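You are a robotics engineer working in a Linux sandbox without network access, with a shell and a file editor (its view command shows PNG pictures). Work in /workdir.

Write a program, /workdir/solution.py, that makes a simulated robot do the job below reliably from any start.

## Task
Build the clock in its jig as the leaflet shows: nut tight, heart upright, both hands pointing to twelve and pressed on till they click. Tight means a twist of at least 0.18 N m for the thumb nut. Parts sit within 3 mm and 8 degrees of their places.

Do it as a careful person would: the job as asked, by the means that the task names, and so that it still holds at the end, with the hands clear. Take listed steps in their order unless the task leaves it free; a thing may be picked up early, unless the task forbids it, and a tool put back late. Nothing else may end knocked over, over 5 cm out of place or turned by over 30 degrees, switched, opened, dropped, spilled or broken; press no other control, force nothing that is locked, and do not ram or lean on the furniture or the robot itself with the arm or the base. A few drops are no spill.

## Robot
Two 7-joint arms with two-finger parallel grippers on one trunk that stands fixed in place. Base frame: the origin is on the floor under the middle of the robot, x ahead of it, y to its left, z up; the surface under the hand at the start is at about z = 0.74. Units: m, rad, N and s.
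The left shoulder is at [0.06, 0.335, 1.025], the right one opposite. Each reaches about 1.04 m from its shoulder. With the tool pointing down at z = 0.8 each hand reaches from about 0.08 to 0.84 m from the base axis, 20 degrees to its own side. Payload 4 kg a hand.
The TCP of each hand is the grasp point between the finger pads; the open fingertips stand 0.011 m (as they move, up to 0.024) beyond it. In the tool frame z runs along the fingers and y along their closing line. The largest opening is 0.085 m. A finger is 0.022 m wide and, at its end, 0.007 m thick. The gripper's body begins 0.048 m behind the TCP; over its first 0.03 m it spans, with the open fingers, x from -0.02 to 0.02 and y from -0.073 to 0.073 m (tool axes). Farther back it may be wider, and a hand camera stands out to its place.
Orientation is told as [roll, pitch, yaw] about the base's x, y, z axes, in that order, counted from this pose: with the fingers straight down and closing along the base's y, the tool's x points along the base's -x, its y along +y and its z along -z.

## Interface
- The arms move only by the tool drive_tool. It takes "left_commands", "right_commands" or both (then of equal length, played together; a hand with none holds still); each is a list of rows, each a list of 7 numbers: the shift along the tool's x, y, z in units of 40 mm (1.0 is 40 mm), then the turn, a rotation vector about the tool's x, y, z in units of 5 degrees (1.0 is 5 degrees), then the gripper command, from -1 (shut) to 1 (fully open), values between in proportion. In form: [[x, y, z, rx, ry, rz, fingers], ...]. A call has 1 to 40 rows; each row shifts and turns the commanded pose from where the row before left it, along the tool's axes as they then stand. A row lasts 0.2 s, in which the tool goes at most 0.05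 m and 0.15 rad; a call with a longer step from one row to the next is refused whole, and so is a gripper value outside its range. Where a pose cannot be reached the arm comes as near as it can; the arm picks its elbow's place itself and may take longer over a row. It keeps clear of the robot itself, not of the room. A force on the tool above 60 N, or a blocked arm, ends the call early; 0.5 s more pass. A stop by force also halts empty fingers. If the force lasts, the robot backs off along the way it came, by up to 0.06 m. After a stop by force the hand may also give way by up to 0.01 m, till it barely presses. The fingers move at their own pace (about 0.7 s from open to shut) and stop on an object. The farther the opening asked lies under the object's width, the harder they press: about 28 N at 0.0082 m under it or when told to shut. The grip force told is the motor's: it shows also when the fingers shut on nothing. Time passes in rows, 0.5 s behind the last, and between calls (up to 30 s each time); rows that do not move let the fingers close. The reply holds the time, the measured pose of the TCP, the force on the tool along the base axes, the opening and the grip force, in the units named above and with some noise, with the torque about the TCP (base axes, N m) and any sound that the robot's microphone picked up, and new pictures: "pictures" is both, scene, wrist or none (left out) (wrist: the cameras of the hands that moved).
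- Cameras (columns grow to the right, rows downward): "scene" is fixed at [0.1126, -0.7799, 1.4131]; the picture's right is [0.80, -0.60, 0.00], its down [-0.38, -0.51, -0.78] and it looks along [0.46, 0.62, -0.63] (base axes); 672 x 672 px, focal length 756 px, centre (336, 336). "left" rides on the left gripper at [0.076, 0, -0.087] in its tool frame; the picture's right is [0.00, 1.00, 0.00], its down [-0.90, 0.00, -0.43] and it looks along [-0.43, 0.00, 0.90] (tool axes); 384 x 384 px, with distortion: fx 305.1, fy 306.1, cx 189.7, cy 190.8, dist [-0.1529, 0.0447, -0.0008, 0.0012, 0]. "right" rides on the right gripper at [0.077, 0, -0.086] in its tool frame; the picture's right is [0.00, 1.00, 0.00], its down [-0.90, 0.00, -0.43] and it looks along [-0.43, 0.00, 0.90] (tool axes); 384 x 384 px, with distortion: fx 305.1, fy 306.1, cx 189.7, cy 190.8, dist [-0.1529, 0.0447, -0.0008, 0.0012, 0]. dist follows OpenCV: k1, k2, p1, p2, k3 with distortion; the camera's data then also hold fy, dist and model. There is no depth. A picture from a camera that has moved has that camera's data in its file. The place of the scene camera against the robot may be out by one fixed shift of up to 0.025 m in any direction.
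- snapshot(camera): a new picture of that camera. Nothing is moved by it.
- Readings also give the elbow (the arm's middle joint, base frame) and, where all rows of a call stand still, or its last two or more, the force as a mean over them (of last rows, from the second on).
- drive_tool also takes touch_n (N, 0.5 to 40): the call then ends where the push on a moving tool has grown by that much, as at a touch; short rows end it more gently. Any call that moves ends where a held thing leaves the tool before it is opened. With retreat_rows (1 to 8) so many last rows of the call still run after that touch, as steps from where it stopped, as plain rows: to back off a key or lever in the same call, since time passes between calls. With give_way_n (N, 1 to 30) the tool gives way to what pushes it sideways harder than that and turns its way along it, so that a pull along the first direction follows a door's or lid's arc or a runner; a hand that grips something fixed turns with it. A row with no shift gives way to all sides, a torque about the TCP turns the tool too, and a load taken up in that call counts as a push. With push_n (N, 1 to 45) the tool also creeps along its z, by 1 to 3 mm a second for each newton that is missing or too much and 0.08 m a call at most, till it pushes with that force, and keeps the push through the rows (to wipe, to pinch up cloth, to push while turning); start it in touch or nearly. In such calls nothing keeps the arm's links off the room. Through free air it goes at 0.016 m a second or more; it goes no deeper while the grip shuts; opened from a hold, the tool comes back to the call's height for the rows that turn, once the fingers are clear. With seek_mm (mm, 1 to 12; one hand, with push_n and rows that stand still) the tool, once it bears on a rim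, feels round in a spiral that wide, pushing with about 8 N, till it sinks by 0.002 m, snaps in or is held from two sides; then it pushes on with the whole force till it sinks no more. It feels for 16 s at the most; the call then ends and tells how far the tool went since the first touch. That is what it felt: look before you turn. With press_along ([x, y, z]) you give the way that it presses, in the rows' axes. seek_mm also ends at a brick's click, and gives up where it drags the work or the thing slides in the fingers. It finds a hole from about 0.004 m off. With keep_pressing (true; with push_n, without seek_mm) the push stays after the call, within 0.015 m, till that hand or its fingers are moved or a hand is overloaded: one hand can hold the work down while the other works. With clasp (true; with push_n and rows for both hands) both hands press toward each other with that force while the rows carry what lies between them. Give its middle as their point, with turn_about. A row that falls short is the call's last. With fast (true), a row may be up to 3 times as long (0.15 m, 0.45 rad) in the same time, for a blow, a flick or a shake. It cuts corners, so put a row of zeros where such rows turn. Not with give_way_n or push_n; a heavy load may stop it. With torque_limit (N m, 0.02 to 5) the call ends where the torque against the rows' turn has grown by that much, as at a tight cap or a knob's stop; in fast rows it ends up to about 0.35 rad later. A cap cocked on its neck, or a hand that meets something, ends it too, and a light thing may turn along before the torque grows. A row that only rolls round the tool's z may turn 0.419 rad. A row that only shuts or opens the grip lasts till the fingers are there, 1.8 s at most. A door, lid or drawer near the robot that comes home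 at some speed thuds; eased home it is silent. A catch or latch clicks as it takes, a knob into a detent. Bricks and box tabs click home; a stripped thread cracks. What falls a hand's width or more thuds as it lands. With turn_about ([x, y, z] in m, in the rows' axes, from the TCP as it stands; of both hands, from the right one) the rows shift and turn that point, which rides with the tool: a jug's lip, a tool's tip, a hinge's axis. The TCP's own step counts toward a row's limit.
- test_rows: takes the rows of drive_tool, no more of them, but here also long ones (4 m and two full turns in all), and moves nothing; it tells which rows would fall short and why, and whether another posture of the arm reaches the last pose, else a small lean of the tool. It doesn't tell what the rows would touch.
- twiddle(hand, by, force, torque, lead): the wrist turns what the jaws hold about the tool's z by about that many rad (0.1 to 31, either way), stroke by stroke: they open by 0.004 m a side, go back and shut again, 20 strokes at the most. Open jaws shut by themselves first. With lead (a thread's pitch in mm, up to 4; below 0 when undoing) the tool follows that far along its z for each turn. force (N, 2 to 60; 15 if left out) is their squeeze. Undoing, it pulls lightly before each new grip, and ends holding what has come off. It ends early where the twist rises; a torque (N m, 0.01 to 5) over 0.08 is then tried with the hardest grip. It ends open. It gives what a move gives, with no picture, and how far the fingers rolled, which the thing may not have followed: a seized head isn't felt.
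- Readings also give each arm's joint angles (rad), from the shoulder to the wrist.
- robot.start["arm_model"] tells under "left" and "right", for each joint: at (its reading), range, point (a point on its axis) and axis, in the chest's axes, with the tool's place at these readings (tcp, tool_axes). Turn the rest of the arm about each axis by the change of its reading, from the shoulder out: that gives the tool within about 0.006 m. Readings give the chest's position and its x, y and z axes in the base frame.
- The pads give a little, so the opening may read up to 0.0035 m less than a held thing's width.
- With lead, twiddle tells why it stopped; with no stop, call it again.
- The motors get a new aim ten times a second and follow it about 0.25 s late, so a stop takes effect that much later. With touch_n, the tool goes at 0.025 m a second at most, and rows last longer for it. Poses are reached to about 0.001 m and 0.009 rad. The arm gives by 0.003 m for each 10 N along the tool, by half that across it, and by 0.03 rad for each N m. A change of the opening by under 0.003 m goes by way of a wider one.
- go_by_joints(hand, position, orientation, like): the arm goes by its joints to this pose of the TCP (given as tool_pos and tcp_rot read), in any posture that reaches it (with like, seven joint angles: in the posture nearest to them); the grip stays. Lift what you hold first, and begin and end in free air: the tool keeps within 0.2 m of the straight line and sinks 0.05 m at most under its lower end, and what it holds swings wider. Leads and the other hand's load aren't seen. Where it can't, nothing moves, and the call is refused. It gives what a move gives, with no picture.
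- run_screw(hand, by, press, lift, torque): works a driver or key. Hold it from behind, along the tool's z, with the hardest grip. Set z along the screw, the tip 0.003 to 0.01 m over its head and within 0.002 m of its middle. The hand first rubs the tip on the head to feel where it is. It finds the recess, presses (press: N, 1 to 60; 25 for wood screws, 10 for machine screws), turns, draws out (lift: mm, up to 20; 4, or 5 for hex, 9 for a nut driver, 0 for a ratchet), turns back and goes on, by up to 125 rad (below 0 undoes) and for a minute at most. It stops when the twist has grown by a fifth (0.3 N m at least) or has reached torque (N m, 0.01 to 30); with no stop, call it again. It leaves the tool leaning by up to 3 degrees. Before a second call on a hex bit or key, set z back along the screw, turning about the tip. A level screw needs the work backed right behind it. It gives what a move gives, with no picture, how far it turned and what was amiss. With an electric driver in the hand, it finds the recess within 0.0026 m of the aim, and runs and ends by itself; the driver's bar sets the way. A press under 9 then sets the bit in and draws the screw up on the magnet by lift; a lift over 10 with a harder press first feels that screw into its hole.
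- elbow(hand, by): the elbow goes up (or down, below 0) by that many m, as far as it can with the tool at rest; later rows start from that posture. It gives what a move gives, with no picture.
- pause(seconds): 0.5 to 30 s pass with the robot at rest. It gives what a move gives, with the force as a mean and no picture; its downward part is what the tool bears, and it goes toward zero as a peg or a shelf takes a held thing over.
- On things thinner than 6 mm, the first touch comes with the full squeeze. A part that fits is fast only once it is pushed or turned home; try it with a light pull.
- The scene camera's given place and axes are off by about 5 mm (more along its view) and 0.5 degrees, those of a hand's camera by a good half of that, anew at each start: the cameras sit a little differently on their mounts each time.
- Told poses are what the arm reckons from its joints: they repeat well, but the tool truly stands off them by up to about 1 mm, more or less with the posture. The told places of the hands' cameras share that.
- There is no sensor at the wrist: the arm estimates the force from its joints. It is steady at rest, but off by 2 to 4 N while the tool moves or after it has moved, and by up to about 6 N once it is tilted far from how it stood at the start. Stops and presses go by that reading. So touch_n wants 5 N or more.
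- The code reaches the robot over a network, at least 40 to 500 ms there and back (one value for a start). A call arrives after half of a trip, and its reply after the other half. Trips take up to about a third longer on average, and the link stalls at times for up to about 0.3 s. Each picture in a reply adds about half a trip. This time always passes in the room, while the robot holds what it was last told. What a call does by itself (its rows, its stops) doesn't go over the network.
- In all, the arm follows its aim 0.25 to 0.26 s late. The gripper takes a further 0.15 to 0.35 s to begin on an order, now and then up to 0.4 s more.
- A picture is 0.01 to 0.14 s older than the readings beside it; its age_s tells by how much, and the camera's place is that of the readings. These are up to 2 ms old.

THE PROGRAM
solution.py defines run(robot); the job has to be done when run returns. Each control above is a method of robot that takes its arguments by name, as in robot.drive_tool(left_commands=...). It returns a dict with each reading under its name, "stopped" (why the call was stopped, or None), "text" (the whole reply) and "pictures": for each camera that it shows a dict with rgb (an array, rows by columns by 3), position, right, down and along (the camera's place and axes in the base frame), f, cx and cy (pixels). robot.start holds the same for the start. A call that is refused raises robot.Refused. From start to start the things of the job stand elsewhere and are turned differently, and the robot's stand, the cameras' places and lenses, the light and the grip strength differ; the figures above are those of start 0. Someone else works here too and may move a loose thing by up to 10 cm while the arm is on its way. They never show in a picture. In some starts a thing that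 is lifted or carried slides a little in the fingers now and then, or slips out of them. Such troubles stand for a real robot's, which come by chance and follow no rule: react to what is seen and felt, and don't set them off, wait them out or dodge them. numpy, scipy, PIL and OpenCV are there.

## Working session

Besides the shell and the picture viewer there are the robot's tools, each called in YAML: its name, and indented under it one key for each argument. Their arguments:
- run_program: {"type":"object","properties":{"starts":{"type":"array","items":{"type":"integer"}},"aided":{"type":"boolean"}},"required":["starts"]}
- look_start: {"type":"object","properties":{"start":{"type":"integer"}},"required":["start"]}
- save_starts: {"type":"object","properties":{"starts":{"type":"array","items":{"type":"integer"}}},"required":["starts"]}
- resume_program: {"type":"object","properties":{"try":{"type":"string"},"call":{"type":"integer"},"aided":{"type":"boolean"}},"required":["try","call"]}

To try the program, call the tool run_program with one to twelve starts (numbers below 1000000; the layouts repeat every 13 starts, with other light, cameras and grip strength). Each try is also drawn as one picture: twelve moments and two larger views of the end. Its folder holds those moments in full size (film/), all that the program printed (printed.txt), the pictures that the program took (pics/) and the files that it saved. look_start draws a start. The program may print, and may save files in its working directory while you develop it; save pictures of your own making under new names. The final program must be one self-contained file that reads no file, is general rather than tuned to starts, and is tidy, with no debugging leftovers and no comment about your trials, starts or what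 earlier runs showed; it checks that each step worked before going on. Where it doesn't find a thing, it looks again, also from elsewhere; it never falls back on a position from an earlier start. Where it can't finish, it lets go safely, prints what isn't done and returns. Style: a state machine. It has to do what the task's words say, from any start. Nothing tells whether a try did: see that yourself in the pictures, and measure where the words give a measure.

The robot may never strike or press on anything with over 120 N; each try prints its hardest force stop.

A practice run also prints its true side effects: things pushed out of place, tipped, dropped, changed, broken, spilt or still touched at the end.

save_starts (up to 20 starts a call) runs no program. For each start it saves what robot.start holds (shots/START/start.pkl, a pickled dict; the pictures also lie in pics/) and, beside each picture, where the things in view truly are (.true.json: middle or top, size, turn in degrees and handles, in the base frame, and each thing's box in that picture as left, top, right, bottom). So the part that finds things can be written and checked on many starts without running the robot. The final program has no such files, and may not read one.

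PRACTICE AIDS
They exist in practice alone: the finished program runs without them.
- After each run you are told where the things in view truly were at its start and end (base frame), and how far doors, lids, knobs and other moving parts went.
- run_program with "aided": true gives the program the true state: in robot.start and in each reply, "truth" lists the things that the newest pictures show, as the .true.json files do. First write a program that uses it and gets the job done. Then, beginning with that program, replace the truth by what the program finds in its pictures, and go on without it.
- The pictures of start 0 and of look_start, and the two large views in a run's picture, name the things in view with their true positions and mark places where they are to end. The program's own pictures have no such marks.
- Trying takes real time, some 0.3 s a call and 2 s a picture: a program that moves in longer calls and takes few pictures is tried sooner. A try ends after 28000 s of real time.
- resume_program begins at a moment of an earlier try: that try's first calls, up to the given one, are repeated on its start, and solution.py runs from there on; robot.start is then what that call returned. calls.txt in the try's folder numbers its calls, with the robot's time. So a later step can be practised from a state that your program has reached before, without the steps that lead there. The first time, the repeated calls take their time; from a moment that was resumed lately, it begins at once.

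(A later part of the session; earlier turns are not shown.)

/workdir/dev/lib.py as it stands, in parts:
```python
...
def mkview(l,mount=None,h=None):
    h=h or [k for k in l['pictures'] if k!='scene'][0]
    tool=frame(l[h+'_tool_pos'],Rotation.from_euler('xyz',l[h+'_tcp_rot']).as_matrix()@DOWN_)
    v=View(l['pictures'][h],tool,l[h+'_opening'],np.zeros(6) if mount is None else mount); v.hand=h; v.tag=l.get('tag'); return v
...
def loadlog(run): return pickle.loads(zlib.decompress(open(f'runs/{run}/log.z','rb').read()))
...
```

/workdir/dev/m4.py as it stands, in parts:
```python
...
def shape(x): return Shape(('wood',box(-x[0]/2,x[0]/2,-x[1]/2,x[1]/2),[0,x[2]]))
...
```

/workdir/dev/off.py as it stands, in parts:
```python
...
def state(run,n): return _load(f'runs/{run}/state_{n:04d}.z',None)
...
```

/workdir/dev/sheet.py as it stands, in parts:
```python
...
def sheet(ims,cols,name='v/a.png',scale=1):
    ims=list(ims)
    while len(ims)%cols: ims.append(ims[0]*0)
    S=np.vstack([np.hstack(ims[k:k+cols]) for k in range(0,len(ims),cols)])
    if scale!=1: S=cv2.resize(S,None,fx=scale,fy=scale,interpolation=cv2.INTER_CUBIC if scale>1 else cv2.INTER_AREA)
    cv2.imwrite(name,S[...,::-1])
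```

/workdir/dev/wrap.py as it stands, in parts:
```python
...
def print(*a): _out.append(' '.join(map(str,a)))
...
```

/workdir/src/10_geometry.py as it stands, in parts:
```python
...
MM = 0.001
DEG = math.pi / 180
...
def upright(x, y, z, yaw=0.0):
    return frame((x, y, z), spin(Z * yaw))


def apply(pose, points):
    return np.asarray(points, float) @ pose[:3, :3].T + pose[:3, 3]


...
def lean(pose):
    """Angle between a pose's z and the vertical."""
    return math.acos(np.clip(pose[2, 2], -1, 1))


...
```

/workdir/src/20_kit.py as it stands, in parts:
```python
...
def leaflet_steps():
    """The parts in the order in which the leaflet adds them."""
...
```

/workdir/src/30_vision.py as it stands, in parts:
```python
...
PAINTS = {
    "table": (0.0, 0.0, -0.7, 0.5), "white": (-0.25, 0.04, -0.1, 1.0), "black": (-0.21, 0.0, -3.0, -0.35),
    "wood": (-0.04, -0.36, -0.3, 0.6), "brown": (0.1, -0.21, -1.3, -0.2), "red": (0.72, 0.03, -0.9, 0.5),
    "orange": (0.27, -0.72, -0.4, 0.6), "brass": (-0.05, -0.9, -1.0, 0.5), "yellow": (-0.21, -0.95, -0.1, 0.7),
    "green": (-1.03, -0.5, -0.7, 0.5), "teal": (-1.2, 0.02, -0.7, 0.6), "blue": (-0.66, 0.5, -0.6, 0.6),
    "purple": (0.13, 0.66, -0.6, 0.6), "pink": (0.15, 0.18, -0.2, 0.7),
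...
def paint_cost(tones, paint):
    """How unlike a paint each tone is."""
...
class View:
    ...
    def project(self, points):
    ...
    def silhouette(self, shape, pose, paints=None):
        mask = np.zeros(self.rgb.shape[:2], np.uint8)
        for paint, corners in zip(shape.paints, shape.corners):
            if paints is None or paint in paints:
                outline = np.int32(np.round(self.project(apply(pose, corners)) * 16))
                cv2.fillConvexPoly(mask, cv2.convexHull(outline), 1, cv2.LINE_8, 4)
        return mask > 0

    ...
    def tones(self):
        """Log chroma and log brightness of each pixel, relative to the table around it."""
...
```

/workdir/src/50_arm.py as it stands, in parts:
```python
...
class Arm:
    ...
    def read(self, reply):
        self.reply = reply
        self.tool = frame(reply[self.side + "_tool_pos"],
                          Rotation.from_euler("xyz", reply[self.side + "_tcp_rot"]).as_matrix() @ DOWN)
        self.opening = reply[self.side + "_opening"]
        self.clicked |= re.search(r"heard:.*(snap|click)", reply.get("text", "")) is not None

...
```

```bash
cd /workdir && cat dev/off.py && cat dev/collect.py && cat dev/wrap.py && cat dev/cfg.py && cat build.sh
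```

```text
import sys,glob,os
sys.path.insert(0,'dev')
_src=''.join(open(f).read() for f in sorted(glob.glob('src/*.py')))
exec(compile(_src,'src','exec'))
_w=open('dev/wrap.py').read().replace('#CONFIG',open('dev/cfg.py').read()).replace("def print(*a): _out.append(' '.join(map(str,a)))","")
exec(compile(_w,'wrap','exec'))
exec(open('dev/lib.py').read().split('\n',2)[2])
np.set_printoptions(suppress=True,linewidth=170)
def state(run,n): return _load(f'runs/{run}/state_{n:04d}.z',None)
def showmap(b,name='v/a.png',marks=()):
    im=PAL[b.bench.labels].copy()
    for m in marks: cv2.circle(im,tuple(map(int,b.bench.cell(m)))[::-1],6,(255,0,255),2)
    cv2.imwrite(name,im[::-1,::-1,::-1][100:,100:-100])
exec(open('dev/off.py').read())
parts={p.name:p for p in leaflet_steps()}
D=[]
def grab(run,v,part,pose,n):
    ins=cv2.erode(np.uint8(v.silhouette(part.shape,pose,[part.paint])&v.free),np.ones((5,5)))>0
    out=cv2.dilate(np.uint8(v.silhouette(part.shape,pose)),np.ones((61,61)))>0
    tab=out&(v.labels==LABEL['table'])
    if ins.sum()>60 and tab.sum()>300:
        rgb=cv2.GaussianBlur(v.rgb,(0,0),0.7)
        D.append(dict(run=run,n=n,paint=part.paint,name=part.name,px=rgb[ins][::3],table=np.median(rgb[tab],0),tones=v.tones[ins][::3]))
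for r in sorted(glob.glob('runs/01[1235]_*')):
    run=r[5:]
    if not os.path.exists(r+'/log.z'): continue
    L={l['n']:l for l in loadlog(run)}
    for m in re.finditer(r'#(\d+) search (.*?) \(([-\d.]+),([-\d.]+),([-\d.]+) yaw([-\d.]+) lean([-\d.]+)\) iou ([\d.]+) ag ([\d.]+) paint (\w+)',open(r+'/debug.txt').read()):
        n=int(m[1]); part=parts[m[2]]
        if float(m[7])>1 or float(m[8])<0.7 or m[10]!='True' or part.kind=='movement': continue
        pose=upright(*[float(m[k])*MM for k in (3,4,5)],float(m[6])*DEG)
        for k in (n-1,n):
            if k in L: grab(run,mkview(L[k]),part,pose,k)
    if run=='015_start2':
        for k,l in L.items():
            if k>=185:
                v=mkview(l)
                for name,xy in (('orange peg at 1',(0.617,0.125)),('pink peg at 10',(0.701,0.135)),('purple peg at 8',(0.516,0.186)),('blue peg at 7',(0.527,0.368)),('brown peg at 11',(0.779,0.443))):
                    pose=upright(*xy,0.74)
                    if v.shows(apply(pose,parts[name].shape.points)).all() and k%3==0: grab(run,v,parts[name],pose,k)
pickle.dump(D,open('dev/paints.pkl','wb')); print(len(D))

# ================= development wrapper (not part of the final program)
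import pickle, zlib, io, os, time, glob, traceback
RESUME = None
_print=print; _out=[]
def print(*a): _out.append(' '.join(map(str,a)))
#CONFIG
class Rec:
    def __init__(s, robot, base=0):
        s.r=robot; s.start=robot.start; s.Refused=robot.Refused; s.n=base; s.log=[]; s.tag=''; s.verbose=False
    def __getattr__(s, name):
        f=getattr(s.r,name)
        def call(**k):
            s.n+=1
            o=f(**k)
            if o.get('pictures'):
                s.log.append(dict({kk:v for kk,v in o.items() if kk not in('text',)},tag=s.tag,n=s.n))
            special=name!='drive_tool' or 'push_n' in k or o.get('stopped') or 'torque_limit' in k
            if special:
                h=k.get('hand') or ('left' if 'left_commands' in k else 'right')
                extra=[l.split('; the commanded')[0] for l in o['text'].split('\n') if not l.startswith(('left_','right_','chest','time_s','left joints','right joints','truth','left_','right_'))]
                print(f"   #{s.n} t{o['time_s']} {name}",{a:b for a,b in k.items() if 'commands' not in a and a not in('pictures','press_along')},np.round(np.array(o[h+'_tool_pos'])*1e3,1),'F',o[h+'_wrist_force'],'op',o[h+'_opening'],' | '.join(extra).replace('the force on the tool changed by as much as was asked','TOUCH').replace(' hand)',')')[:400])
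            s.last=o
            return o
        return call
def _named():
    d={k:v for k,v in globals().items() if isinstance(v,(Shape,State)) or (isinstance(v,type) and v.__module__==Shape.__module__)}
    d.update({'S'+s.name:s for s in State})
    return d
def _dump(b,name):
    ids={id(v):k for k,v in _named().items()}
    class P(pickle.Pickler):
        def persistent_id(s,o):
            if isinstance(o,Rec): return 'robot'
            if isinstance(o,Part): return 'part:'+o.name
            return ids.get(id(o))
    f=io.BytesIO(); d=b.bench.distances; b.bench.distances=None
    keep=[(v,{k:v.__dict__.pop(k) for k in('tones',) if k in v.__dict__}) for v in [v for _,v in b.overview]+b.views]
    for _,v in b.overview: v.masks={}
    P(f).dump(b); b.bench.distances=d
    for v,k in keep: v.__dict__.update(k)
    open(name,'wb').write(zlib.compress(f.getvalue(),1))
def _load(name,robot):
    named=_named(); parts={p.name:p for p in leaflet_steps()}
    class U(pickle.Unpickler):
        def persistent_load(s,k):
            return robot if k=='robot' else parts[k[5:]] if k.startswith('part:') else named[k]
    return U(io.BytesIO(zlib.decompress(open(name,'rb').read()))).load()
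def _sname(sh):
    return next((k for k,v in globals().items() if v is sh),sh.paints[0])
def _ps(p): return f"({p[0,3]*1e3:.1f},{p[1,3]*1e3:.1f},{p[2,3]*1e3:.1f} yaw{azimuth(p[:3,0])/DEG:.1f} lean{lean(p)/DEG:.1f})"
def _st(s): return f"[{s[0]*1e3:.1f},{s[1]*1e3:.1f},{s[2]*1e3:.1f},{s[3]/DEG:.0f},{s[4]/DEG:.0f}]"
_t0=time.time(); _tiles=[]; _quiet=[0]; _rec=[None]
def _tile(v,shape,pose,text,others=()):
    loc,n,px,w=find_edges(v,shape,pose,2,others); al=v.project(apply(pose,shape.points))
    lo,hi=np.maximum(al.min(0),0),np.minimum(al.max(0),384); c=(lo+hi)/2; half=max((hi-lo).max()/2*1.15,30); zoom=100/half
    M=np.array([[zoom,0,-(c[0]-half)*zoom],[0,zoom,-(c[1]-half)*zoom]],float)
    im=cv2.warpAffine(v.rgb,M,(200,200),flags=cv2.INTER_CUBIC).clip(0,255).astype(np.uint8)
    if len(loc):
        for u in v.project(apply(pose,loc)): cv2.circle(im,tuple(int(q) for q in ((u-c+half)*zoom).round()),0,(0,255,255),-1)
    cv2.putText(im,text,(2,12),0,0.4,(255,255,255),2); cv2.putText(im,text,(2,12),0,0.4,(0,0,0),1)
    _tiles.append(im)
_fit=fit
def fit(shape,pose,views,slack,*a,**k):
    p,ag=_fit(shape,pose,views,slack,*a,**k)
    if not _quiet[0] and _rec[0]:
        d=(p[:3,3]-pose[:3,3])*1e3; w=spin_vector(p[:3,:3]@pose[:3,:3].T)/DEG
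        if k.get('axes') is not None: d=k['axes'].T@d; w=k['axes'].T@w
        print(f"   #{_rec[0].n} fit {_sname(shape)} {_ps(p)} ag {ag:.2f} d{np.round(d,1)} w{np.round(w,1)}"+(f" mount{np.round(k['mount']*1e3,1)}" if k.get('mount') is not None else ''))
        if shape is not PLAIN_DIAL: _tile(views[-1],shape,p,f"{_rec[0].n} {_sname(shape)} {ag:.2f}",k.get('others',()))
    return p,ag
_search=search_pose
def search_pose(part,views,spot,floors,*a,**k):
    _quiet[0]+=1; t=time.process_time()
    try: p,sc,ag=_search(part,views,spot,floors,*a,**k)
    finally: _quiet[0]-=1
    if _rec[0]:
        print(f"   #{_rec[0].n} search {part.name} {_ps(p)} iou {sc:.2f} ag {ag:.2f} paint {has_paint(views,part,p)} {time.process_time()-t:.1f}s")
        for v in views: _tile(v,part.shape,p,f"{_rec[0].n} {part.name[:8]} {sc:.2f} {ag:.2f}")
    return p,sc,ag
_sdial=search_dial
def search_dial(views,spot):
    _quiet[0]+=1; t=time.process_time()
    try: p,ag=_sdial(views,spot)
    finally: _quiet[0]-=1
    if _rec[0] and p is not None:
        print(f"   #{_rec[0].n} search dial {_ps(p)} ag {ag:.2f} {time.process_time()-t:.1f}s"); _tile(views[-1],DIAL,p,f"{_rec[0].n} dial {ag:.2f}")
    return p,ag
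_hold=find_hold
def _truth(reply,part):
    T=reply.get('truth') or []; T=T['things'] if isinstance(T,dict) else T
    return T
def find_hold(part,hold,view,*a,**k):
    _quiet[0]+=1; t=time.process_time()
    try: h,ag=_hold(part,hold,view,*a,**k)
    finally: _quiet[0]-=1
    r=_rec[0]
    if r:
        p=view.tool@h; pts=part.shape.points; c=apply(p,(pts.min(0)+pts.max(0))/2)
        tr=[t for t in _truth(r.last,part) if norm(t['centre']-c)<0.02]
        tr=f"truth-fit {np.round((tr[0]['centre']-c)@view.tool[:3,:3]*1e3,1)} tilt {tr[0]['tilt']} yaw {wrap((tr[0]['yaw']+90)*DEG-azimuth(p[:3,0]),part.period or 1e-3)/DEG:.0f}" if tr else ''
        print(f"   #{r.n} hold d{np.round((apply(h,part.shape.middle)-apply(hold,part.shape.middle))*1e3,1)} w{np.round(spin_vector(h[:3,:3]@hold[:3,:3].T)/DEG,1)} lean {lean(p)/DEG:.0f} ag {ag:.2f} {time.process_time()-t:.1f}s {tr}")
        _tile(view,part.shape,p,f"{r.n} hold {ag:.2f}"); r.log[-1]['hold']=(part.name,hold.copy(),np.array(view.pose))
    return h,ag
_lower=Arm.lower
def _lw(self,goal,*a,**k):
    r=_lower(self,goal,*a,**k)
    if not r and not self.reply['stopped']: print('   lower short',_st(goal),np.round(self.tool[:3,3]*1e3,1),self.reply[self.side+'_wrist_force'],self.reply[self.side+'_joint angles'])
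    return r
Arm.lower=_lw
def _wrapstate(name):
    f=getattr(Builder,name)
    def g(b):
        r=b.robot; r.tag=name+' '+(b.part.name if b.part else '')
        open('debug.txt','w').write('\n'.join(_out)+'\n')
        if name in SAVE: _dump(b,f'state_{r.n:04d}.z')
        t=time.process_time()
        if name not in('choose',): print(f"#{r.n} t{r.last['time_s'] if 'last' in r.__dict__ else 0} {r.tag} ({time.time()-_t0:.0f})")
        if STOP and STOP(b,name): return State.DONE
        out=f(b)
        if name=='plan' and out is State.GRASP:
            m=b.move; print(f"   cost {m.cost:.2f} {m.arm.side} grasp{_st(m.grasp)} put{_st(m.put)} w{m.width*1e3:.1f} op{m.opening*1e3:.1f} final {m.final} {time.process_time()-t:.1f}s")
        if name in('grasp','seat','tighten') and b.move:
            a=b.move.arm; print(f"   opening {a.opening*1e3:.1f} tool-put {np.round((a.tool[:3,3]-b.move.put[:3])*1e3,1) if name!='grasp' else ''}")
        return out
    setattr(Builder,name,g)
def run(robot):
    for s in State:
        if s is not State.DONE: _wrapstate(s.name.lower())
    r=_rec[0]=Rec(robot,RESUME[1] if RESUME else 0)
    b=_load(f'/workdir/runs/{RESUME[0]}/state_{RESUME[1]:04d}.z',r) if RESUME else Builder(r)
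    for a in b.arms: vars(a).setdefault('cramped',False)
    try:
        if HOOK: HOOK(b)
        b.run()
    except Exception: _print(traceback.format_exc()[-900:]); print(traceback.format_exc())
    finally:
        if KEEP: open('log.z','wb').write(zlib.compress(pickle.dumps(r.log),1))
        for k in range(0,len(_tiles),40):
            ims=_tiles[k:k+40]
            while len(ims)%8: ims.append(ims[0]*0)
            cv2.imwrite(f'tiles{k//40}.png',np.vstack([np.hstack(ims[i:i+8]) for i in range(0,len(ims),8)])[...,::-1])
        open('debug.txt','w').write('\n'.join(_out)+'\n')
        _print('\n'.join([l[:150] for l in _out if not l.startswith(('#',' '))][-8:]))
        _print('calls',r.n,'cpu',round(time.process_time()),'built',len(b.bench.built))
SAVE=('choose','seat')
STOP=None
HOOK=None
KEEP=True
#!/bin/bash
# usage: build.sh final | build.sh [extra config file]
cd /workdir
if [ "$1" = final ]; then cat src/*.py > solution.py; else
python3 - "$@" <<'P'
import sys,glob
s=''.join(open(f).read() for f in sorted(glob.glob('src/*.py')))
cfg=open('dev/cfg.py').read()+''.join(open(a).read() if a.endswith('.py') else a+'\n' for a in sys.argv[1:])
open('solution.py','w').write(s+open('dev/wrap.py').read().replace('#CONFIG',cfg))
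P
fi
python3 -c "import ast;ast.parse(open('/workdir/solution.py').read())" && wc -l solution.py
```

```bash
cd /workdir && cat src/10_geometry.py src/50_arm.py
```

```text
import itertools
import math
import re
from collections import Counter
from dataclasses import dataclass
from enum import Enum, auto
from functools import cache, cached_property

import cv2
import numpy as np
from scipy.spatial.transform import Rotation

MM = 0.001
DEG = math.pi / 180
TURN = 2 * math.pi
TABLE_HEIGHT = 0.74
X, Y, Z = np.eye(3)


# ---------------------------------------------------------------- geometry

def spin(vector):
    """Rotation matrix of a rotation vector."""
    return cv2.Rodrigues(np.asarray(vector, float))[0]


def spin_vector(rotation):
    """Rotation vector of a rotation matrix."""
    return Rotation.from_matrix(rotation).as_rotvec()


def frame(origin=(0, 0, 0), axes=None):
    """A 4 x 4 pose."""
    pose = np.eye(4)
    pose[:3, 3] = origin
    if axes is not None:
        pose[:3, :3] = axes
    return pose


def upright(x, y, z, yaw=0.0):
    return frame((x, y, z), spin(Z * yaw))


def apply(pose, points):
    return np.asarray(points, float) @ pose[:3, :3].T + pose[:3, 3]


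def inverse(pose):
    return frame(-pose[:3, :3].T @ pose[:3, 3], pose[:3, :3].T)


def azimuth(vector):
    return math.atan2(vector[1], vector[0])


def heading(angle):
    return np.array([math.cos(angle), math.sin(angle), 0.0])


def wrap(angle, period=TURN):
    return (angle + period / 2) % period - period / 2


def lean(pose):
    """Angle between a pose's z and the vertical."""
    return math.acos(np.clip(pose[2, 2], -1, 1))


def norm(vector):
    return float(np.linalg.norm(vector))


def unit(vectors):
    return vectors / np.maximum(np.linalg.norm(vectors, axis=-1, keepdims=True), 1e-12)


def ring(radius, x=0.0, y=0.0, corners=32):
    angles = np.arange(corners) * TURN / corners
    return np.c_[x + radius * np.cos(angles), y + radius * np.sin(angles)]


def box(x0, x1, y0, y1):
    return np.array([[x0, y0], [x1, y0], [x1, y1], [x0, y1]], float)


def square(side, x=0.0, y=0.0):
    return box(x - side / 2, x + side / 2, y - side / 2, y + side / 2)


class Shape:
    """A body made of convex pieces.

    A piece is (paint, outline, levels), in mm: an anticlockwise outline, raised through levels
    that are a height or a (height, scale of the outline).
    """

    def __init__(self, *pieces):
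        self.paints = [piece[0] for piece in pieces]
        self.corners, planes, ends, faces, owner = [], [], [], [], []
        for index, (_, outline, levels) in enumerate(pieces):
            outline = np.asarray(outline, float)
            middle, n, first = outline.mean(0), len(outline), sum(map(len, planes))
            levels = [level if isinstance(level, tuple) else (level, 1.0) for level in levels]
            low = np.array([np.c_[middle + (outline - middle) * s, np.full(n, z)] for z, s in levels]) * MM
            beside = np.roll(low, -1, 1)
            normals = unit(np.cross(beside[:-1] - low[:-1], low[1:] - low[:-1])).reshape(-1, 3)
            sides = np.c_[normals, -(normals * low[:-1].reshape(-1, 3)).sum(1)]
            planes.append(np.vstack([sides, [0, 0, -1, low[0, 0, 2]], [0, 0, 1, -low[-1, 0, 2]]]))
            side = first + np.arange(len(sides)).reshape(-1, n)
            band = np.vstack([np.full(n, first + len(sides)), side, np.full(n, first + len(sides) + 1)])
            ends += [np.stack([low, beside], 2).reshape(-1, 2, 3), np.stack([low[:-1], low[1:]], 2).reshape(-1, 2, 3)]
            faces += [np.c_[band[:-1].ravel(), band[1:].ravel()], np.c_[side.ravel(), np.roll(side, 1, 1).ravel()]]
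            owner += [index] * (2 * len(sides) + n)
            self.corners.append(low.reshape(-1, 3))
        self.first = np.cumsum([0] + [len(p) for p in planes[:-1]])
        self.planes, self.ends, self.faces = np.vstack(planes), np.vstack(ends), np.vstack(faces)
        self.owner = np.array(owner)
        self.sharp = (self.planes[self.faces[:, 0], :3] * self.planes[self.faces[:, 1], :3]).sum(1) < 0.7
        self.points = np.vstack(self.corners)
        self.middle = self.corners[0].mean(0)
        self.radius = np.linalg.norm(self.points[:, :2], axis=1).max()

    @cached_property
    def wire(self):
        """Points along all edges, 3 mm apart or so."""
        shares = np.linspace(0, 1, 24)[:, None, None]
        points = (self.ends[:, 0] * shares + self.ends[:, 1] * (1 - shares)).reshape(-1, 3)
        return points[np.unique(np.round(points / (3 * MM)), axis=0, return_index=True)[1]]

    def height(self, points):
        """Signed distance of points from every face's plane."""
        return points @ self.planes[:, :3].T + self.planes[:, 3]

    def gaps(self, points):
        """A lower bound of each point's distance from each piece, below zero inside it."""
        return np.maximum.reduceat(self.height(points), self.first, axis=1)

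    def hides(self, eye, points, swell=-0.05 * MM):
        """Whether the body stands between the eye and each point."""
        start, end = self.height(eye[None]) - swell, self.height(points) - swell
        crossing = start / np.where(np.abs(start - end) < 1e-12, 1e-12, start - end)
        enter = np.where(start > 0, np.where(end < 0, crossing, 2.0), 0.0)
        leave = np.where((start <= 0) & (end > 0), crossing, 1.0)
        return (np.maximum.reduceat(enter, self.first, axis=1)
                < np.minimum.reduceat(leave, self.first, axis=1)).any(1)

    def edges(self, eye, spacing):
        """Evenly spaced places on the edges that the eye sees: (edge numbers, fractions along them)."""
        front = (self.height(eye[None])[0] > 0)[self.faces]
        seen = np.flatnonzero((front[:, 0] != front[:, 1]) | (front.all(1) & self.sharp))
        along = self.ends[seen, 1] - self.ends[seen, 0]
        length = np.linalg.norm(np.cross(along, unit(self.ends[seen, 0] - eye)), axis=1) + 1e-9
        total = np.cumsum(length)
        marks = np.arange(spacing / 2, total[-1], spacing)
        which = np.searchsorted(total, marks)
        edge, fraction = seen[which], 1 - (total[which] - marks) / length[which]
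        points = self.on_edges(edge, fraction)
        gaps = self.gaps(points)
        gaps[np.arange(len(edge)), self.owner[edge]] = 1.0
        keep = (gaps.min(1) > 0.05 * MM) & ~self.hides(eye, points)
        return edge[keep], fraction[keep]

    def on_edges(self, edge, fraction):
        return self.ends[edge, 0] + (self.ends[edge, 1] - self.ends[edge, 0]) * fraction[:, None]


# ---------------------------------------------------------------- the arms
# A stance is [x, y, z, yaw, tilt] of the tool. Its closing line is always level, a tilt above zero
# raises the camera's side, and the yaw is unwrapped so that it follows the last joint.

DOWN = np.diag([-1.0, 1.0, -1.0])
CAMERA = np.array([0.0765, 0, -0.0865])
CAMERA_TILT = 25.5 * DEG        # with this tilt the camera looks straight down
WIDE = 0.085
SHUT = 0.0
EMPTY = np.zeros((0, 3))


class Trouble(Exception):
    """Something did not go as planned."""


def tool_pose(stance):
    x, y, z, yaw, tilt = stance
    c, s, ct, st = math.cos(yaw), math.sin(yaw), math.cos(tilt), math.sin(tilt)
    return np.array([[-c * ct, -s, -c * st, x], [-s * ct, c, -s * st, y], [st, 0, -ct, z], [0, 0, 0, 1]])


def raised(stance, height):
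    return stance + np.array([0, 0, height, 0, 0])


def hull_points(x0, x1, y0, y1, z0, z1, spacing):
    """Points on the surface of a box; sizes in mm."""
    axes = [np.linspace(a, b, math.ceil(abs(b - a) / spacing) + 1) for a, b in ((x0, x1), (y0, y1), (z0, z1))]
    grid = np.stack(np.meshgrid(*axes), -1).reshape(-1, 3)
    return grid[((grid == [x0, y0, z0]) | (grid == [x1, y1, z1])).any(1)] * MM


@cache
def hand_points(opening):
    """Points that wrap the fingers, the gripper's body, the wrist and the camera, in the tool frame."""
    half, tip = opening / 2 / MM, finger_tip(opening) / MM
    finger = np.vstack([hull_points(-11, 11, half, half + 7.5, tip - 12, tip, 6),
                        hull_points(-11, 11, half, half + 14, tip - 36, tip - 14, 11),
                        hull_points(-15, 15, half, half + 30, tip - 56, tip - 37, 15)])
    camera = hull_points(-24, 24, -24, 24, -30, 3, 16) @ spin(-Y * CAMERA_TILT).T + CAMERA
    wrist = [np.c_[ring(48, corners=12), np.full(12, z)] * MM for z in range(-300, -75, 30)]
    return np.vstack([finger, finger * [1, -1, 1], camera, *wrist, hull_points(-20, 20, -73, 73, -78, -48, 20),
                      hull_points(45, 90, -48, 48, -195, -150, 45), hull_points(-75, -45, -25, 25, -150, -100, 25)])


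class Arm:
    def __init__(self, robot, side, bench):
        self.robot, self.side, self.bench = robot, side, bench
        self.sign = 1 if side == "left" else -1
        model = robot.start["arm_model"][side]
        shoulder, elbow, wrist = (np.array(model["point"][joint]) for joint in (1, 3, 5))
        self.shoulder = np.array(robot.start["chest position"]) + shoulder @ np.array(robot.start["chest axes"])
        self.upper, self.fore, self.hand = norm(elbow - shoulder), norm(wrist - elbow), norm(model["tcp"] - wrist)
        self.mount = np.zeros(6)
        self.asked = WIDE
        self.shyness = 0.3 * (side == "left")
        self.load = EMPTY       # points of what is carried, in the tool frame
        self.held = 0.0         # the opening with which it was taken
        self.clicked = False
        self.cramped = False    # whether a move fell short with nothing in its way
        self.read(robot.start)
        self.aim, self.stance, self.doubt = self.tool.copy(), self.actual(), 1.0
        self.home = np.array([0.36, self.sign * 0.52, 1.02, self.sign * 200 * DEG, 0])

    def read(self, reply):
        self.reply = reply
        self.tool = frame(reply[self.side + "_tool_pos"],
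                          Rotation.from_euler("xyz", reply[self.side + "_tcp_rot"]).as_matrix() @ DOWN)
        self.opening = reply[self.side + "_opening"]
        self.clicked |= re.search(r"heard:.*(snap|click)", reply.get("text", "")) is not None

    def actual(self):
        return self.stance_of(self.tool, -self.sign * self.reply[self.side + "_joint angles"][6])

    def stance_of(self, tool, twist=0.0):
        """The stance of a tool pose, with the last joint within half a turn of a twist."""
        yaw, tilt = azimuth(tool[:3, 1]) - 90 * DEG, math.atan2(tool[2, 0], -tool[2, 2])
        middle = azimuth(tool[:3, 3] - self.hand * tool[:3, 2] - self.shoulder) + self.sign * 180 * DEG + twist
        return np.r_[tool[:3, 3], middle + wrap(yaw - middle), tilt]

    def strain(self, stance):
        """How awkward a stance is for the arm: 0 is easy, and from 1 on it is out of reach."""
        tool = tool_pose(stance)
        span = tool[:3, 3] - self.hand * tool[:3, 2] - self.shoulder
        length, bearing = norm(span), azimuth(span)
        spare = self.upper + self.fore - length
        if spare < 0.006 or norm(span[:2]) < 0.24 or tool[0, 3] < 0.22:
            return math.inf
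        slope = math.asin(span[2] / length) - math.acos((self.fore ** 2 + length ** 2 - self.upper ** 2) / (2 * self.fore * length))
        ahead = norm(span[:2]) - self.fore * math.cos(slope)    # of the elbow; at 0 the shoulder may flip over
        forearm = math.cos(slope) * heading(bearing) + math.sin(slope) * Z
        bend = math.acos(np.clip(forearm @ tool[:3, 2], -1, 1))
        droop = (math.sin(slope) * heading(bearing) - math.cos(slope) * Z) @ tool[:3, 2]    # at 0 the wrist may flip over
        twist = stance[3] - bearing - self.sign * 180 * DEG
        swerve = math.asin(np.clip(tool[:3, 2] @ heading(bearing + 90 * DEG) / max(math.sin(bend), 0.5), -1, 1))
        return max(0.0, (0.04 - spare) / 0.034, (0.36 - length) / 0.07, (bend - 90 * DEG) / (22 * DEG), 1 - droop / 0.25,
                   1.2 - ahead / 0.09, (abs(twist) + 0.7 * abs(swerve) - 110 * DEG) / (55 * DEG))

    def points(self, stance, opening=None):
        opening = round(max(self.asked, self.opening) if opening is None else opening, 3)
        return apply(tool_pose(stance), np.vstack([hand_points(opening), self.load]))

    def free(self, stance, margin, most):
        return self.strain(stance) < most and self.bench.headroom(self.points(stance)) >= margin

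    def above(self, stance, least):
        """The lowest free stance that is at least so far above another."""
        for height in np.arange(least, 0.15, 0.005):
            if self.bench.headroom(self.points(raised(stance, height))) >= 0.01:
                break
        return raised(stance, height)

    def drive(self, stances, opening=None, still=0, picture=False, **options):
        """Send the tool through stances, a row each, and then stand still for some rows."""
        if opening is not None:
            self.asked = opening
        grip = float(np.clip(2 * self.asked / WIDE - 1, -1, 1))
        rows, before = [], self.aim.copy()
        for stance in stances:
            step = inverse(self.aim) @ tool_pose(stance)
            rows.append([*map(float, step[:3, 3] / 0.04), *map(float, spin_vector(step[:3, :3]) / (5 * DEG)), grip])
            self.aim, self.stance = tool_pose(stance), np.array(stance)
        rows += [[0.0] * 6 + [grip]] * still
        while rows:
            batch, rows = rows[:40], rows[40:]
            self.read(self.robot.drive_tool(**{self.side + "_commands": batch}, **options,
                                            pictures="wrist" if picture and not rows else "none"))
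            if self.reply["stopped"]:
                break
        if len(self.load) and (self.opening < self.held - 5 * MM or "left the tool" in (self.reply["stopped"] or "")):
            self.load = EMPTY
            self.resync()
            raise Trouble("it slipped out of the fingers")
        miss = self.tool[:3, 3] - self.aim[:3, 3]
        ended = self.reply["stopped"] or "push_n" in options
        short = not ended and norm(miss) > (20 if self.doubt > 1 else 12) * MM
        self.cramped |= short
        if ended or short:
            self.resync()
            return False
        distance = norm(before[:3, 3] - self.aim[:3, 3])
        if distance > 2 * MM:
            # The aim is reckoned from the landings, each a little off it; it is the less sure the longer the way.
            self.doubt = 1 - 1 / (1 + self.doubt + (distance / 0.08) ** 2)
            self.aim[:3, 3] += self.doubt * miss
            self.stance[:3] = self.aim[:3, 3]
        return True

    def resync(self):
        """Take the tool's place as the aim, after a call that ended elsewhere than asked."""
        stance = self.actual()
        turned = norm(spin_vector(self.aim[:3, :3].T @ self.tool[:3, :3])) > 0.02
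        self.aim = frame(self.tool[:3, 3], (self.tool if turned else self.aim)[:3, :3])
        self.stance, self.doubt = (stance if turned else np.r_[stance[:3], self.stance[3:]]), 10.0

    def line(self, goal, step=0.03, turn=0.1):
        """Stances on the straight way to a goal, easing in and out."""
        return eased([self.stance, goal], step, turn)

    def grip(self, opening, picture=False):
        self.drive([], opening, still=1, picture=picture)

    def lower(self, goal, near=2 * MM, step=1.3 * MM):
        """Go down slowly to a stance or to a touch that is felt twice; tells whether it came near the stance."""
        for _ in range(4):
            before = self.tool[2, 3]
            self.drive(self.line(goal, step), touch_n=6)
            if self.tool[2, 3] - goal[2] < near or before - self.tool[2, 3] < 1.5 * MM:
                break
        return self.tool[2, 3] - goal[2] < near

    def circle(self, middle):
        """Go round a stance in a small spiral, out and in again."""
        radii = 1.8 * MM * np.sin(np.linspace(0, math.pi, 20))
        self.drive([middle + np.r_[radius * heading(step * 50 * DEG), 0, 0] for step, radius in enumerate(radii)])

    def press(self, force, **options):
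        """Push straight down."""
        self.drive([], still=4, push_n=force, press_along=[float(v) for v in -self.aim[2, :3]], **options)

    def twiddle(self, angle, torque):
        """Turn what lies between the fingers; tells whether it took the torque and turned no farther."""
        self.read(self.robot.twiddle(hand=self.side, by=angle, force=15, torque=torque))
        self.resync()
        return "rose to the torque" in (self.reply["stopped"] or "") and abs(self.reply["fingers rolled"]) < 0.15

    def rise(self, least, picture=False):
        """Go straight up until the hand and its load are above everything."""
        if not self.drive(self.line(self.above(self.stance, least), 0.012), still=int(picture), picture=picture):
            raise Trouble(f"the {self.side} hand does not come up: {self.reply['stopped']}")

    def route(self, goal):
        """Stances on a way to a goal that stays in reach and low, but above everything."""
        change = goal - self.stance
        share = np.linspace(0, 1, 8 + round(norm(change[:3]) / 0.02 + norm(change[3:]) / 0.25))[:, None]
        direct = self.stance + change * share
        arch = np.minimum(1, 5 * np.minimum(share, 1 - share))
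        inward = unit(self.shoulder[:2] + [0.38, 0] - direct[:, :2])
        margin = min(0.008, *(self.bench.headroom(self.points(end)) - 2 * MM for end in (self.stance, goal)))
        most = max(1, self.strain(self.stance) + 0.05)
        apart = np.abs(share - share.T) * len(share)
        for pull in (0, 0.03, 0.07, -0.06, 0.12, 0.2):
            way = direct + arch * np.c_[inward * pull, np.zeros((len(share), 3))]
            for _ in range(3):
                lack = np.array([margin - self.bench.headroom(self.points(stance)) for stance in way])
                if lack.max() <= 0:
                    break
                way[1:-1, 2] += np.maximum(np.where(lack > 0, lack + 2 * MM, 0) - 0.012 * np.maximum(apart - 1, 0), 0).max(1)[1:-1]
            if all(self.free(stance, margin, most) for stance in way[1:-1]):
                return way
        return None

    def unwind(self):
        """Bring the arm back to its usual posture, high above the table."""
        self.drive(self.line(raised(self.stance, max(0.0, 1.02 - self.stance[2]))))
        bearing, self.cramped = -self.sign * 15 * DEG, False
        for tilt, ahead in itertools.product((50, 35, 65), (0.48, 0.4)):
            tool = tool_pose([*(self.shoulder + ahead * heading(bearing))[:2], 1.08, bearing + math.pi, tilt * DEG])
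            try:
                self.read(self.robot.go_by_joints(
                    hand=self.side, position=tool[:3, 3].tolist(), like=[bearing, 0.1, 0.0, 1.9, 0.0, 0.3, 0.0],
                    orientation=Rotation.from_matrix(tool[:3, :3] @ DOWN).as_euler("xyz").tolist()))
                return self.resync()
            except self.robot.Refused:
                continue
        raise Trouble(f"the {self.side} arm does not get back to its usual posture")

    def travel(self, goal, opening=None, picture=False):
        joints = np.abs(self.reply[self.side + "_joint angles"])
        if self.cramped or joints[0] > 115 * DEG or joints[4] > 90 * DEG + abs(self.stance[4]):
            self.unwind()
        way = self.route(goal)
        if way is None:
            hub = np.r_[self.shoulder[:2] + [0.42, -self.sign * 0.1], 0.96, (self.stance[3] + goal[3]) / 2, 0]
            way = self.route(hub)
            if way is None or not self.drive(eased(way)) or (way := self.route(goal)) is None:
                raise Trouble(f"the {self.side} arm finds no way")
        pace = (0.022, 0.11) if len(self.load) else (0.042, 0.135)
        if not self.drive(eased(way, *pace), opening, still=int(picture), picture=picture):
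            raise Trouble(f"the {self.side} arm stopped on its way: {self.reply['stopped']}")
        return self.view() if picture else None

    def view(self):
        return View(self.reply["pictures"][self.side], self.tool, self.opening, self.mount)

    def viewpoint(self, target, distance, twist=0.0, tilt=CAMERA_TILT):
        """The free stance nearest to the wanted twist and tilt from which the camera looks at a target."""
        ahead = azimuth(target - self.shoulder) + self.sign * 180 * DEG
        changes = itertools.product(range(-120, 121, 15), range(-45, 46, 5), (0, 0.03, 0.07))
        for turn, tip, back in sorted(changes, key=lambda c: abs(c[0]) / 6 + abs(c[1]) + 300 * c[2]):
            stance = np.array([0, 0, 0, ahead + twist + turn * DEG, tilt + tip * DEG])
            sight = CAMERA + spin(-Y * (CAMERA_TILT - 3 * DEG)) @ Z * (distance + back)
            stance[:3] = target - tool_pose(stance)[:3, :3] @ sight
            if self.free(stance, 0.015, 0.85):
                return stance, abs(turn) / 6 + abs(tip) + 300 * back
        return None, math.inf

    def look(self, target, distance, twist=0.0, tilt=CAMERA_TILT):
        stance, _ = self.viewpoint(target, distance, twist, tilt)
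        if stance is None:
            raise Trouble(f"the {self.side} arm cannot look at {np.round(target, 2)}")
        return self.travel(stance, None if len(self.load) else WIDE, picture=True)


def eased(way, step=0.03, turn=0.1):
    """Stances along a way, no more than a step and a turn apart, starting and ending slowly."""
    way = np.array(way)
    legs = np.diff(way, axis=0)
    rows = np.r_[0, np.cumsum(np.maximum(np.linalg.norm(legs[:, :3], axis=1) / step,
                                         np.linalg.norm(legs[:, 3:], axis=1) / turn) + 1e-9)]
    count = math.ceil(rows[-1]) + 2
    pace = np.minimum(np.minimum(np.arange(count) + 0.7, count - 0.3 - np.arange(count)) / 2, 1)
    marks = np.cumsum(pace) / pace.sum() * rows[-1]
    return np.array([np.interp(marks, rows, column) for column in way.T]).T
```

```bash
cd /workdir && cat src/60_plan.py
```

```text
# ---------------------------------------------------------------- planning

PAD = 11 * MM               # half the width of a finger
ABOVE_FLOOR = 1.6 * MM      # the fingertips stay so far above what lies under them
TILTS = np.array([-35, -25, -12, 0, 12, 22, 32, 38, 45, 55, 65]) * DEG


@dataclass
class Move:
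    """How a part is to be taken and where it is to be put."""

    cost: float
    arm: Arm
    grip: Grip
    grasp: np.ndarray       # the stance in which the fingers close
    hold: np.ndarray        # the part's pose in the tool frame
    width: float
    put_tilt: float
    final: bool             # whether it goes to its seat or onto the table
    opening: float = WIDE
    put: np.ndarray = None  # the stance in which the fingers open again
    crowding: float = 0.0   # how much of the cost is due to things near the part


def closing_yaws(grip, pose):
    """Yaws of the tool whose closing line crosses a part as the grip wants it."""
    if grip.angle is not None:
        lines = [pose[:3, :3] @ heading(grip.angle * DEG)]
    elif abs(pose[2, 2]) > 0.997:
        lines = [heading(angle * DEG) for angle in range(0, 180, 15)]
    else:
        lines = [unit(np.cross(Z, pose[:3, 2]))]
    return [azimuth(line) + side * 90 * DEG for line in lines if abs(line[2]) < 0.3 for side in (1, -1)]


def upright_tilt(turn):
    """The tool's tilt at which a part, so turned in the tool frame, stands upright."""
    return math.atan2(turn[0, 2], -turn[2, 2])


def pad_places(part, grip, turn, tilt, put_tilt, final):
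    """Ways to set the pads on a part that is so turned in the tool frame: (cost, its origin there, its width).

    The fingertips keep off what lies under them when it is taken, and when it is seated or stood up.
    """
    low, high = part.span(grip, turn)
    touch = np.c_[np.tile(grip.anchor, (24, 1)), np.linspace(*grip.band, 24)] * MM @ turn.T
    middle = touch.mean(0)
    floors = []
    for angle, putting in [(tilt, False), (put_tilt, True)][:1 + (final or part.kind == "peg")]:
        up = [math.sin(angle), 0, -math.cos(angle)] @ turn
        sunk = final if putting else up[2] > 0.99
        under = grip.band[0] * MM if sunk else (part.shape.points @ up).min()
        floors.append((math.sin(angle), math.cos(angle), under + ABOVE_FLOOR))
    for offset in (0, -3, 3, -6, 6, -8, 8):
        x = middle[0] + offset * MM
        tip = min(middle[2] + 9 * MM, *((x * s - PAD * abs(s) - floor) / c for s, c, floor in floors))
        share = np.mean((np.abs(touch[:, 0] - x) < PAD - 2 * MM) & (touch[:, 2] < tip))
        if share * np.ptp(grip.band) > (5 if final else 4):
            origin = np.array([-x, -(low + high) / 2, finger_tip(high - low) - tip])
            yield 2.5 * max(0, 0.85 - share) + 0.04 * abs(offset) + 1.5 * (not grip.seats), origin, high - low


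def placing(arm, hold, goal, yaw, tilt):
    """The stance of that yaw and tilt which brings the origin of a held part to a point."""
    tool = tool_pose([0, 0, 0, yaw, tilt])
    tool[:3, 3] = goal - tool[:3, :3] @ hold[:3, 3]
    return arm.stance_of(tool)


def seatings(arm, part, hold, seat):
    """All stances that bring a held part to its seat."""
    tilt = upright_tilt(hold)
    yaw = azimuth(seat[:3, 0]) - azimuth((tool_pose([0, 0, 0, 0, tilt]) @ hold)[:3, 0])
    return [placing(arm, hold, seat[:3, 3], yaw + turn, tilt) for turn in np.arange(0, TURN - 0.01, part.period or 15 * DEG)]


def effort(arm, stance):
    """The cost of working in a stance; infinite if it, or the way up from it, is out of reach."""
    strain = max(arm.strain(stance), arm.strain(raised(stance, 0.06)))
    twist = stance[3] - azimuth(stance[:3] - arm.shoulder) - arm.sign * 180 * DEG
    return 1.5 * strain ** 2 + 0.06 * twist ** 2 + 0.6 * stance[4] ** 2 if strain < 0.97 else math.inf


class Planner:
    """Chooses the arm and the stances with which a part is taken and put."""

    def __init__(self, arms, bench):
        self.arms, self.bench = arms, bench
        self.failed = []    # stances in which taking something went wrong

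    def crowding(self, stance, opening):
        """The cost of the hand's nearness to other things in a stance."""
        gap = self.bench.clearance(apply(tool_pose(raised(stance, 2.5 * MM)), hand_points(round(opening, 3))), 3.5 * MM)
        return 0.0 if gap > 0.008 else 12 * ((0.008 - gap) / 0.008) ** 4

    def grasps(self, part, pose, final):
        """The ways to take a part, as moves that have no end yet."""
        for grip in part.grips:
            for yaw, tilt in itertools.product(closing_yaws(grip, pose) if grip.seats or not final else (), TILTS):
                axes = tool_pose([0, 0, 0, yaw, tilt])[:3, :3]
                turn = axes.T @ pose[:3, :3]
                for more, put_tilt in self.put_tilts(part, turn, final):
                    for cost, origin, width in pad_places(part, grip, turn, tilt, put_tilt, final):
                        for arm in self.arms:
                            grasp = arm.stance_of(frame(pose[:3, 3] - axes @ origin, axes))
                            again = sum(norm(grasp[:2] - old[:2]) < 0.02 and norm(wrap(grasp[3:] - old[3:])) < 0.3
                                        for old in self.failed)
                            yield Move(cost + more + effort(arm, grasp) + arm.shyness + 2 * again,
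                                       arm, grip, grasp, frame(origin, turn), width, put_tilt, final)

    @staticmethod
    def put_tilts(part, turn, final):
        """Tilts with which a part, so turned in the tool frame, may be put, and the cost of what is then left to do."""
        standing = upright_tilt(turn)
        if final:
            return [(0, standing)] if part.tilts[0] - 5 < standing / DEG < part.tilts[1] + 5 else []
        options = []
        for cost, wanted, basin in ((0, standing, part.basin), (4, standing + 90 * DEG, 12), (4, standing - 90 * DEG, 12)):
            tilt = np.clip(wrap(wanted), TILTS[0] - 3 * DEG, TILTS[-1])
            if abs(wrap(wanted - tilt)) < basin * DEG:
                options.append((cost + 2 * abs(wrap(wanted - tilt)), tilt))
        return options

    def table_puts(self, part, move, spots):
        """Stances that set a held part down at one of the spots, with their costs."""
        arm, hand = move.arm, hand_points(round(move.width + 6 * MM, 3))
        for yaw in np.arange(12) * 30 * DEG:
            tool = tool_pose([0, 0, 0, yaw, move.put_tilt])
            pose = tool @ move.hold
            fall = max(0.0, apply(pose, part.shape.points)[:, 2].min() - apply(tool, hand)[:, 2].min() + MM)
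            for cost, spot in spots if fall < (MM if part.kind == "peg" else 15 * MM) else ():
                goal = rested(part.shape, pose[:3, :3], *spot, self.bench.top + fall)
                stance = placing(arm, move.hold, goal[:3, 3], yaw, move.put_tilt)
                bearing = azimuth(goal[:3, 3] - self.arms[0].shoulder)
                if lean(goal) > 60 * DEG:
                    cost += 2 * wrap(azimuth(-goal[:3, 2]) - bearing) ** 2
                elif part.kind in ("movement", "hand"):
                    cost += 0.3 * wrap(azimuth(goal[:3, 0]) - bearing) ** 2
                yield cost + effort(arm, stance) + 50 * fall, stance

    def best_put(self, move, puts, limit):
        """The cheapest of the puts with the room for the hand counted in, if it costs less than the limit."""
        best = None
        for cost, put in sorted(puts, key=lambda option: option[0]):
            if cost >= limit:
                break
            cost += self.crowding(put, move.width + 6 * MM)
            if cost < limit:
                best, limit = (cost, put), cost - 0.05
        return best

    def cheapest(self, part, moves, puts, limit):
        best = None
        for move in sorted(moves, key=lambda move: move.cost):
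            if move.cost >= limit:
                break
            move.crowding, move.opening = min((self.crowding(move.grasp, opening) + extra, opening) for opening, extra in
                                              ((min(move.width + 9 * MM, WIDE), 0.0), (move.width + 5 * MM, 0.3)))
            move.cost += move.crowding
            if move.cost >= limit or any(gripper_shape(round(opening, 3)).gaps(apply(move.hold, part.shape.wire)).min() < gap
                                         for opening, gap in ((move.opening, MM), (move.width + 3 * MM, 0))):
                continue
            if option := self.best_put(move, puts(move), limit - move.cost):
                move.cost, move.put = move.cost + option[0], option[1]
                best, limit = move, move.cost - 0.1
        return best

    def to_seat(self, part, pose, seat, limit):
        """The best way to bring a part straight to its seat, if there is one."""
        def puts(move):
            return [(effort(move.arm, stance), stance) for stance in seatings(move.arm, part, move.hold, seat)]

        return self.cheapest(part, self.grasps(part, pose, True), puts, limit)

    def to_table(self, part, pose, limit):
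        """The best way to set a part down in the open, nearer to upright or handier than it lies now."""
        spots = self.bench.open_spots(part.shape.radius, pose[:2, 3], self.arms[0].shoulder)
        return self.cheapest(part, self.grasps(part, pose, False), lambda move: self.table_puts(part, move, spots), limit)

    def unload(self, part, move):
        """The best stance in which to set down a part that is in the hand, if there is one."""
        move.put_tilt = np.clip(upright_tilt(move.hold), TILTS[0], TILTS[-1])
        spots = self.bench.open_spots(part.shape.radius, move.arm.stance[:2], self.arms[0].shoulder)
        option = self.best_put(move, self.table_puts(part, move, spots), 50)
        return option and option[1]
```

```bash
cd /workdir && cat > /tmp/a.py <<'E'
exec(open('dev/off.py').read())
L={l['n']:l for l in loadlog('016_start2')}
parts={p.name:p for p in leaflet_steps()}
b=state('016_start2',201)
ims=[]
for n in (203,204,218,219,233,234,246,247,260,261):
    if n not in L: continue
    l=L[n]; side=[k for k in l['pictures']][0]
    arm=[a for a in b.arms if a.side==side][0]
    v=mkview(l,arm.mount)
    pose=upright(0.618,0.1243,0.74)
    part=parts['orange peg at 1']
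    ins=cv2.erode(np.uint8(v.silhouette(part.shape,pose,[part.paint])&v.free),np.ones((5,5)))>0
    t=np.median(v.tones[ins],0)
    c=sorted((round(float(paint_cost(t,p)),1),p) for p in PAINTS)[:3]
    print(n,side,np.median(v.rgb[ins],0),np.round(t,2),c,np.median(v.rgb[v.labels==0],0))
    px=v.project(apply(pose,part.shape.middle)).astype(int)
    im=cv2.warpAffine(v.rgb,np.array([[2,0,-(px[0]-50)*2],[0,2,-(px[1]-50)*2]],float),(200,200)).astype(np.uint8)
    ims.append(im)
sheet(ims,5)
E
python3 /tmp/a.py
```

```text
203 right [255. 215. 148.] [-0.06 -0.34  0.18] [(3.1, 'wood'), (10.5, 'brass'), (11.2, 'yellow')] [242. 193. 190.]
204 right [254. 196. 126.] [ 0.04 -0.41  0.15] [(4.4, 'wood'), (8.9, 'orange'), (9.6, 'brass')] [241. 192. 189.]
218 right [255.  206.  134.5] [-0.04 -0.4   0.17] [(3.0, 'wood'), (9.4, 'brass'), (10.5, 'yellow')] [243. 193. 189.]
219 right [254. 204. 132.] [-0.   -0.41  0.12] [(3.4, 'wood'), (9.3, 'brass'), (10.2, 'orange')] [251. 200. 197.]
233 right [255. 218. 152.] [-0.07 -0.34  0.15] [(3.1, 'wood'), (10.6, 'brass'), (11.3, 'yellow')] [251. 200. 197.]
234 right [254.5 197.  129. ] [ 0.03 -0.4   0.14] [(4.1, 'wood'), (9.2, 'orange'), (9.6, 'brass')] [243. 194. 191.]
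246 right [255. 230. 161.] [-0.12 -0.33  0.19] [(4.3, 'wood'), (11.4, 'brass'), (11.4, 'yellow')] [254. 207. 203.]
247 right [254. 197. 128.] [ 0.03 -0.4   0.14] [(4.1, 'wood'), (9.2, 'orange'), (9.6, 'brass')] [244. 195. 192.]
260 right [255. 213. 143.] [-0.07 -0.37  0.2 ] [(3.1, 'wood'), (10.0, 'brass'), (10.7, 'yellow')] [245. 193. 190.]
261 right [255. 201. 131.] [ 0.01 -0.4   0.14] [(3.6, 'wood'), (9.5, 'brass'), (9.8, 'orange')] [245. 196. 193.]
```

View /workdir/v/a.png

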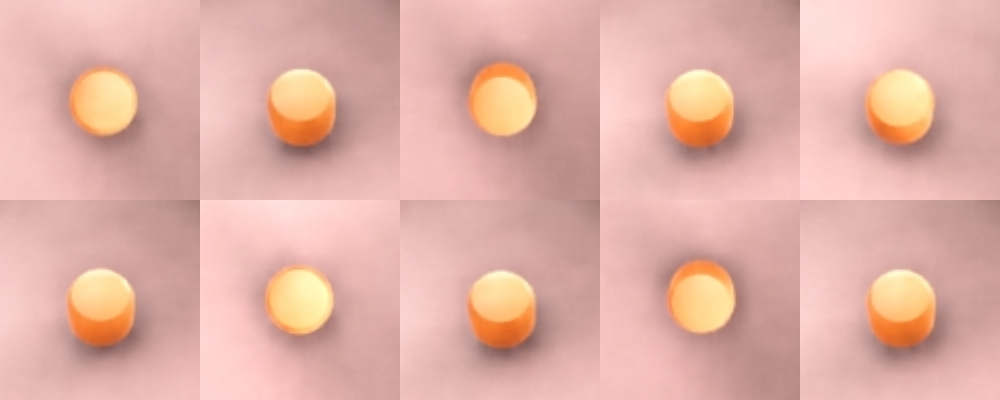

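```bash
cd /workdir && cat > dev/collect2.py <<'E'
exec(open('dev/off.py').read())
parts={p.name:p for p in leaflet_steps()}
D=[]
def grab(v,part,pose):
    ins=cv2.erode(np.uint8(v.silhouette(part.shape,pose,[part.paint])&v.free),np.ones((5,5)))>0
    rgb=cv2.GaussianBlur(v.rgb,(0,0),0.7)
    return dict(px=rgb[ins],tones=v.tones[ins])
for r in sorted(glob.glob('runs/01[12356]_*')):
    run=r[5:]
    if not os.path.exists(r+'/log.z'): continue
    L={l['n']:l for l in loadlog(run)}
    txt=open(r+'/debug.txt').read()
    M=list(re.finditer(r'#(\d+) search (.*?) \(([-\d.]+),([-\d.]+),([-\d.]+) yaw([-\d.]+) lean([-\d.]+)\) iou ([\d.]+) ag ([\d.]+) paint (\w+)',txt))
    for m in M:
        n=int(m[1]); part=parts[m[2]]
        if float(m[7])>1 or float(m[8])<0.5 : continue
        pose=upright(*[float(m[k])*MM for k in (3,4,5)],float(m[6])*DEG)
        ks=[k for k in (n-2,n-1,n) if k in L][-2:]
        if len(ks)==2: D.append(dict(run=run,n=n,name=part.name,paint=part.paint,ok=m[10]=='True',xy=pose[:2,3],views=[grab(mkview(L[k]),part,pose) for k in ks]))
    print(run,len(D),flush=True)
pickle.dump(D,open('dev/paints2.pkl','wb'))
E
python3 dev/collect2.py | tail -2
```

```text
016_start8 519
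016_start9 540
```

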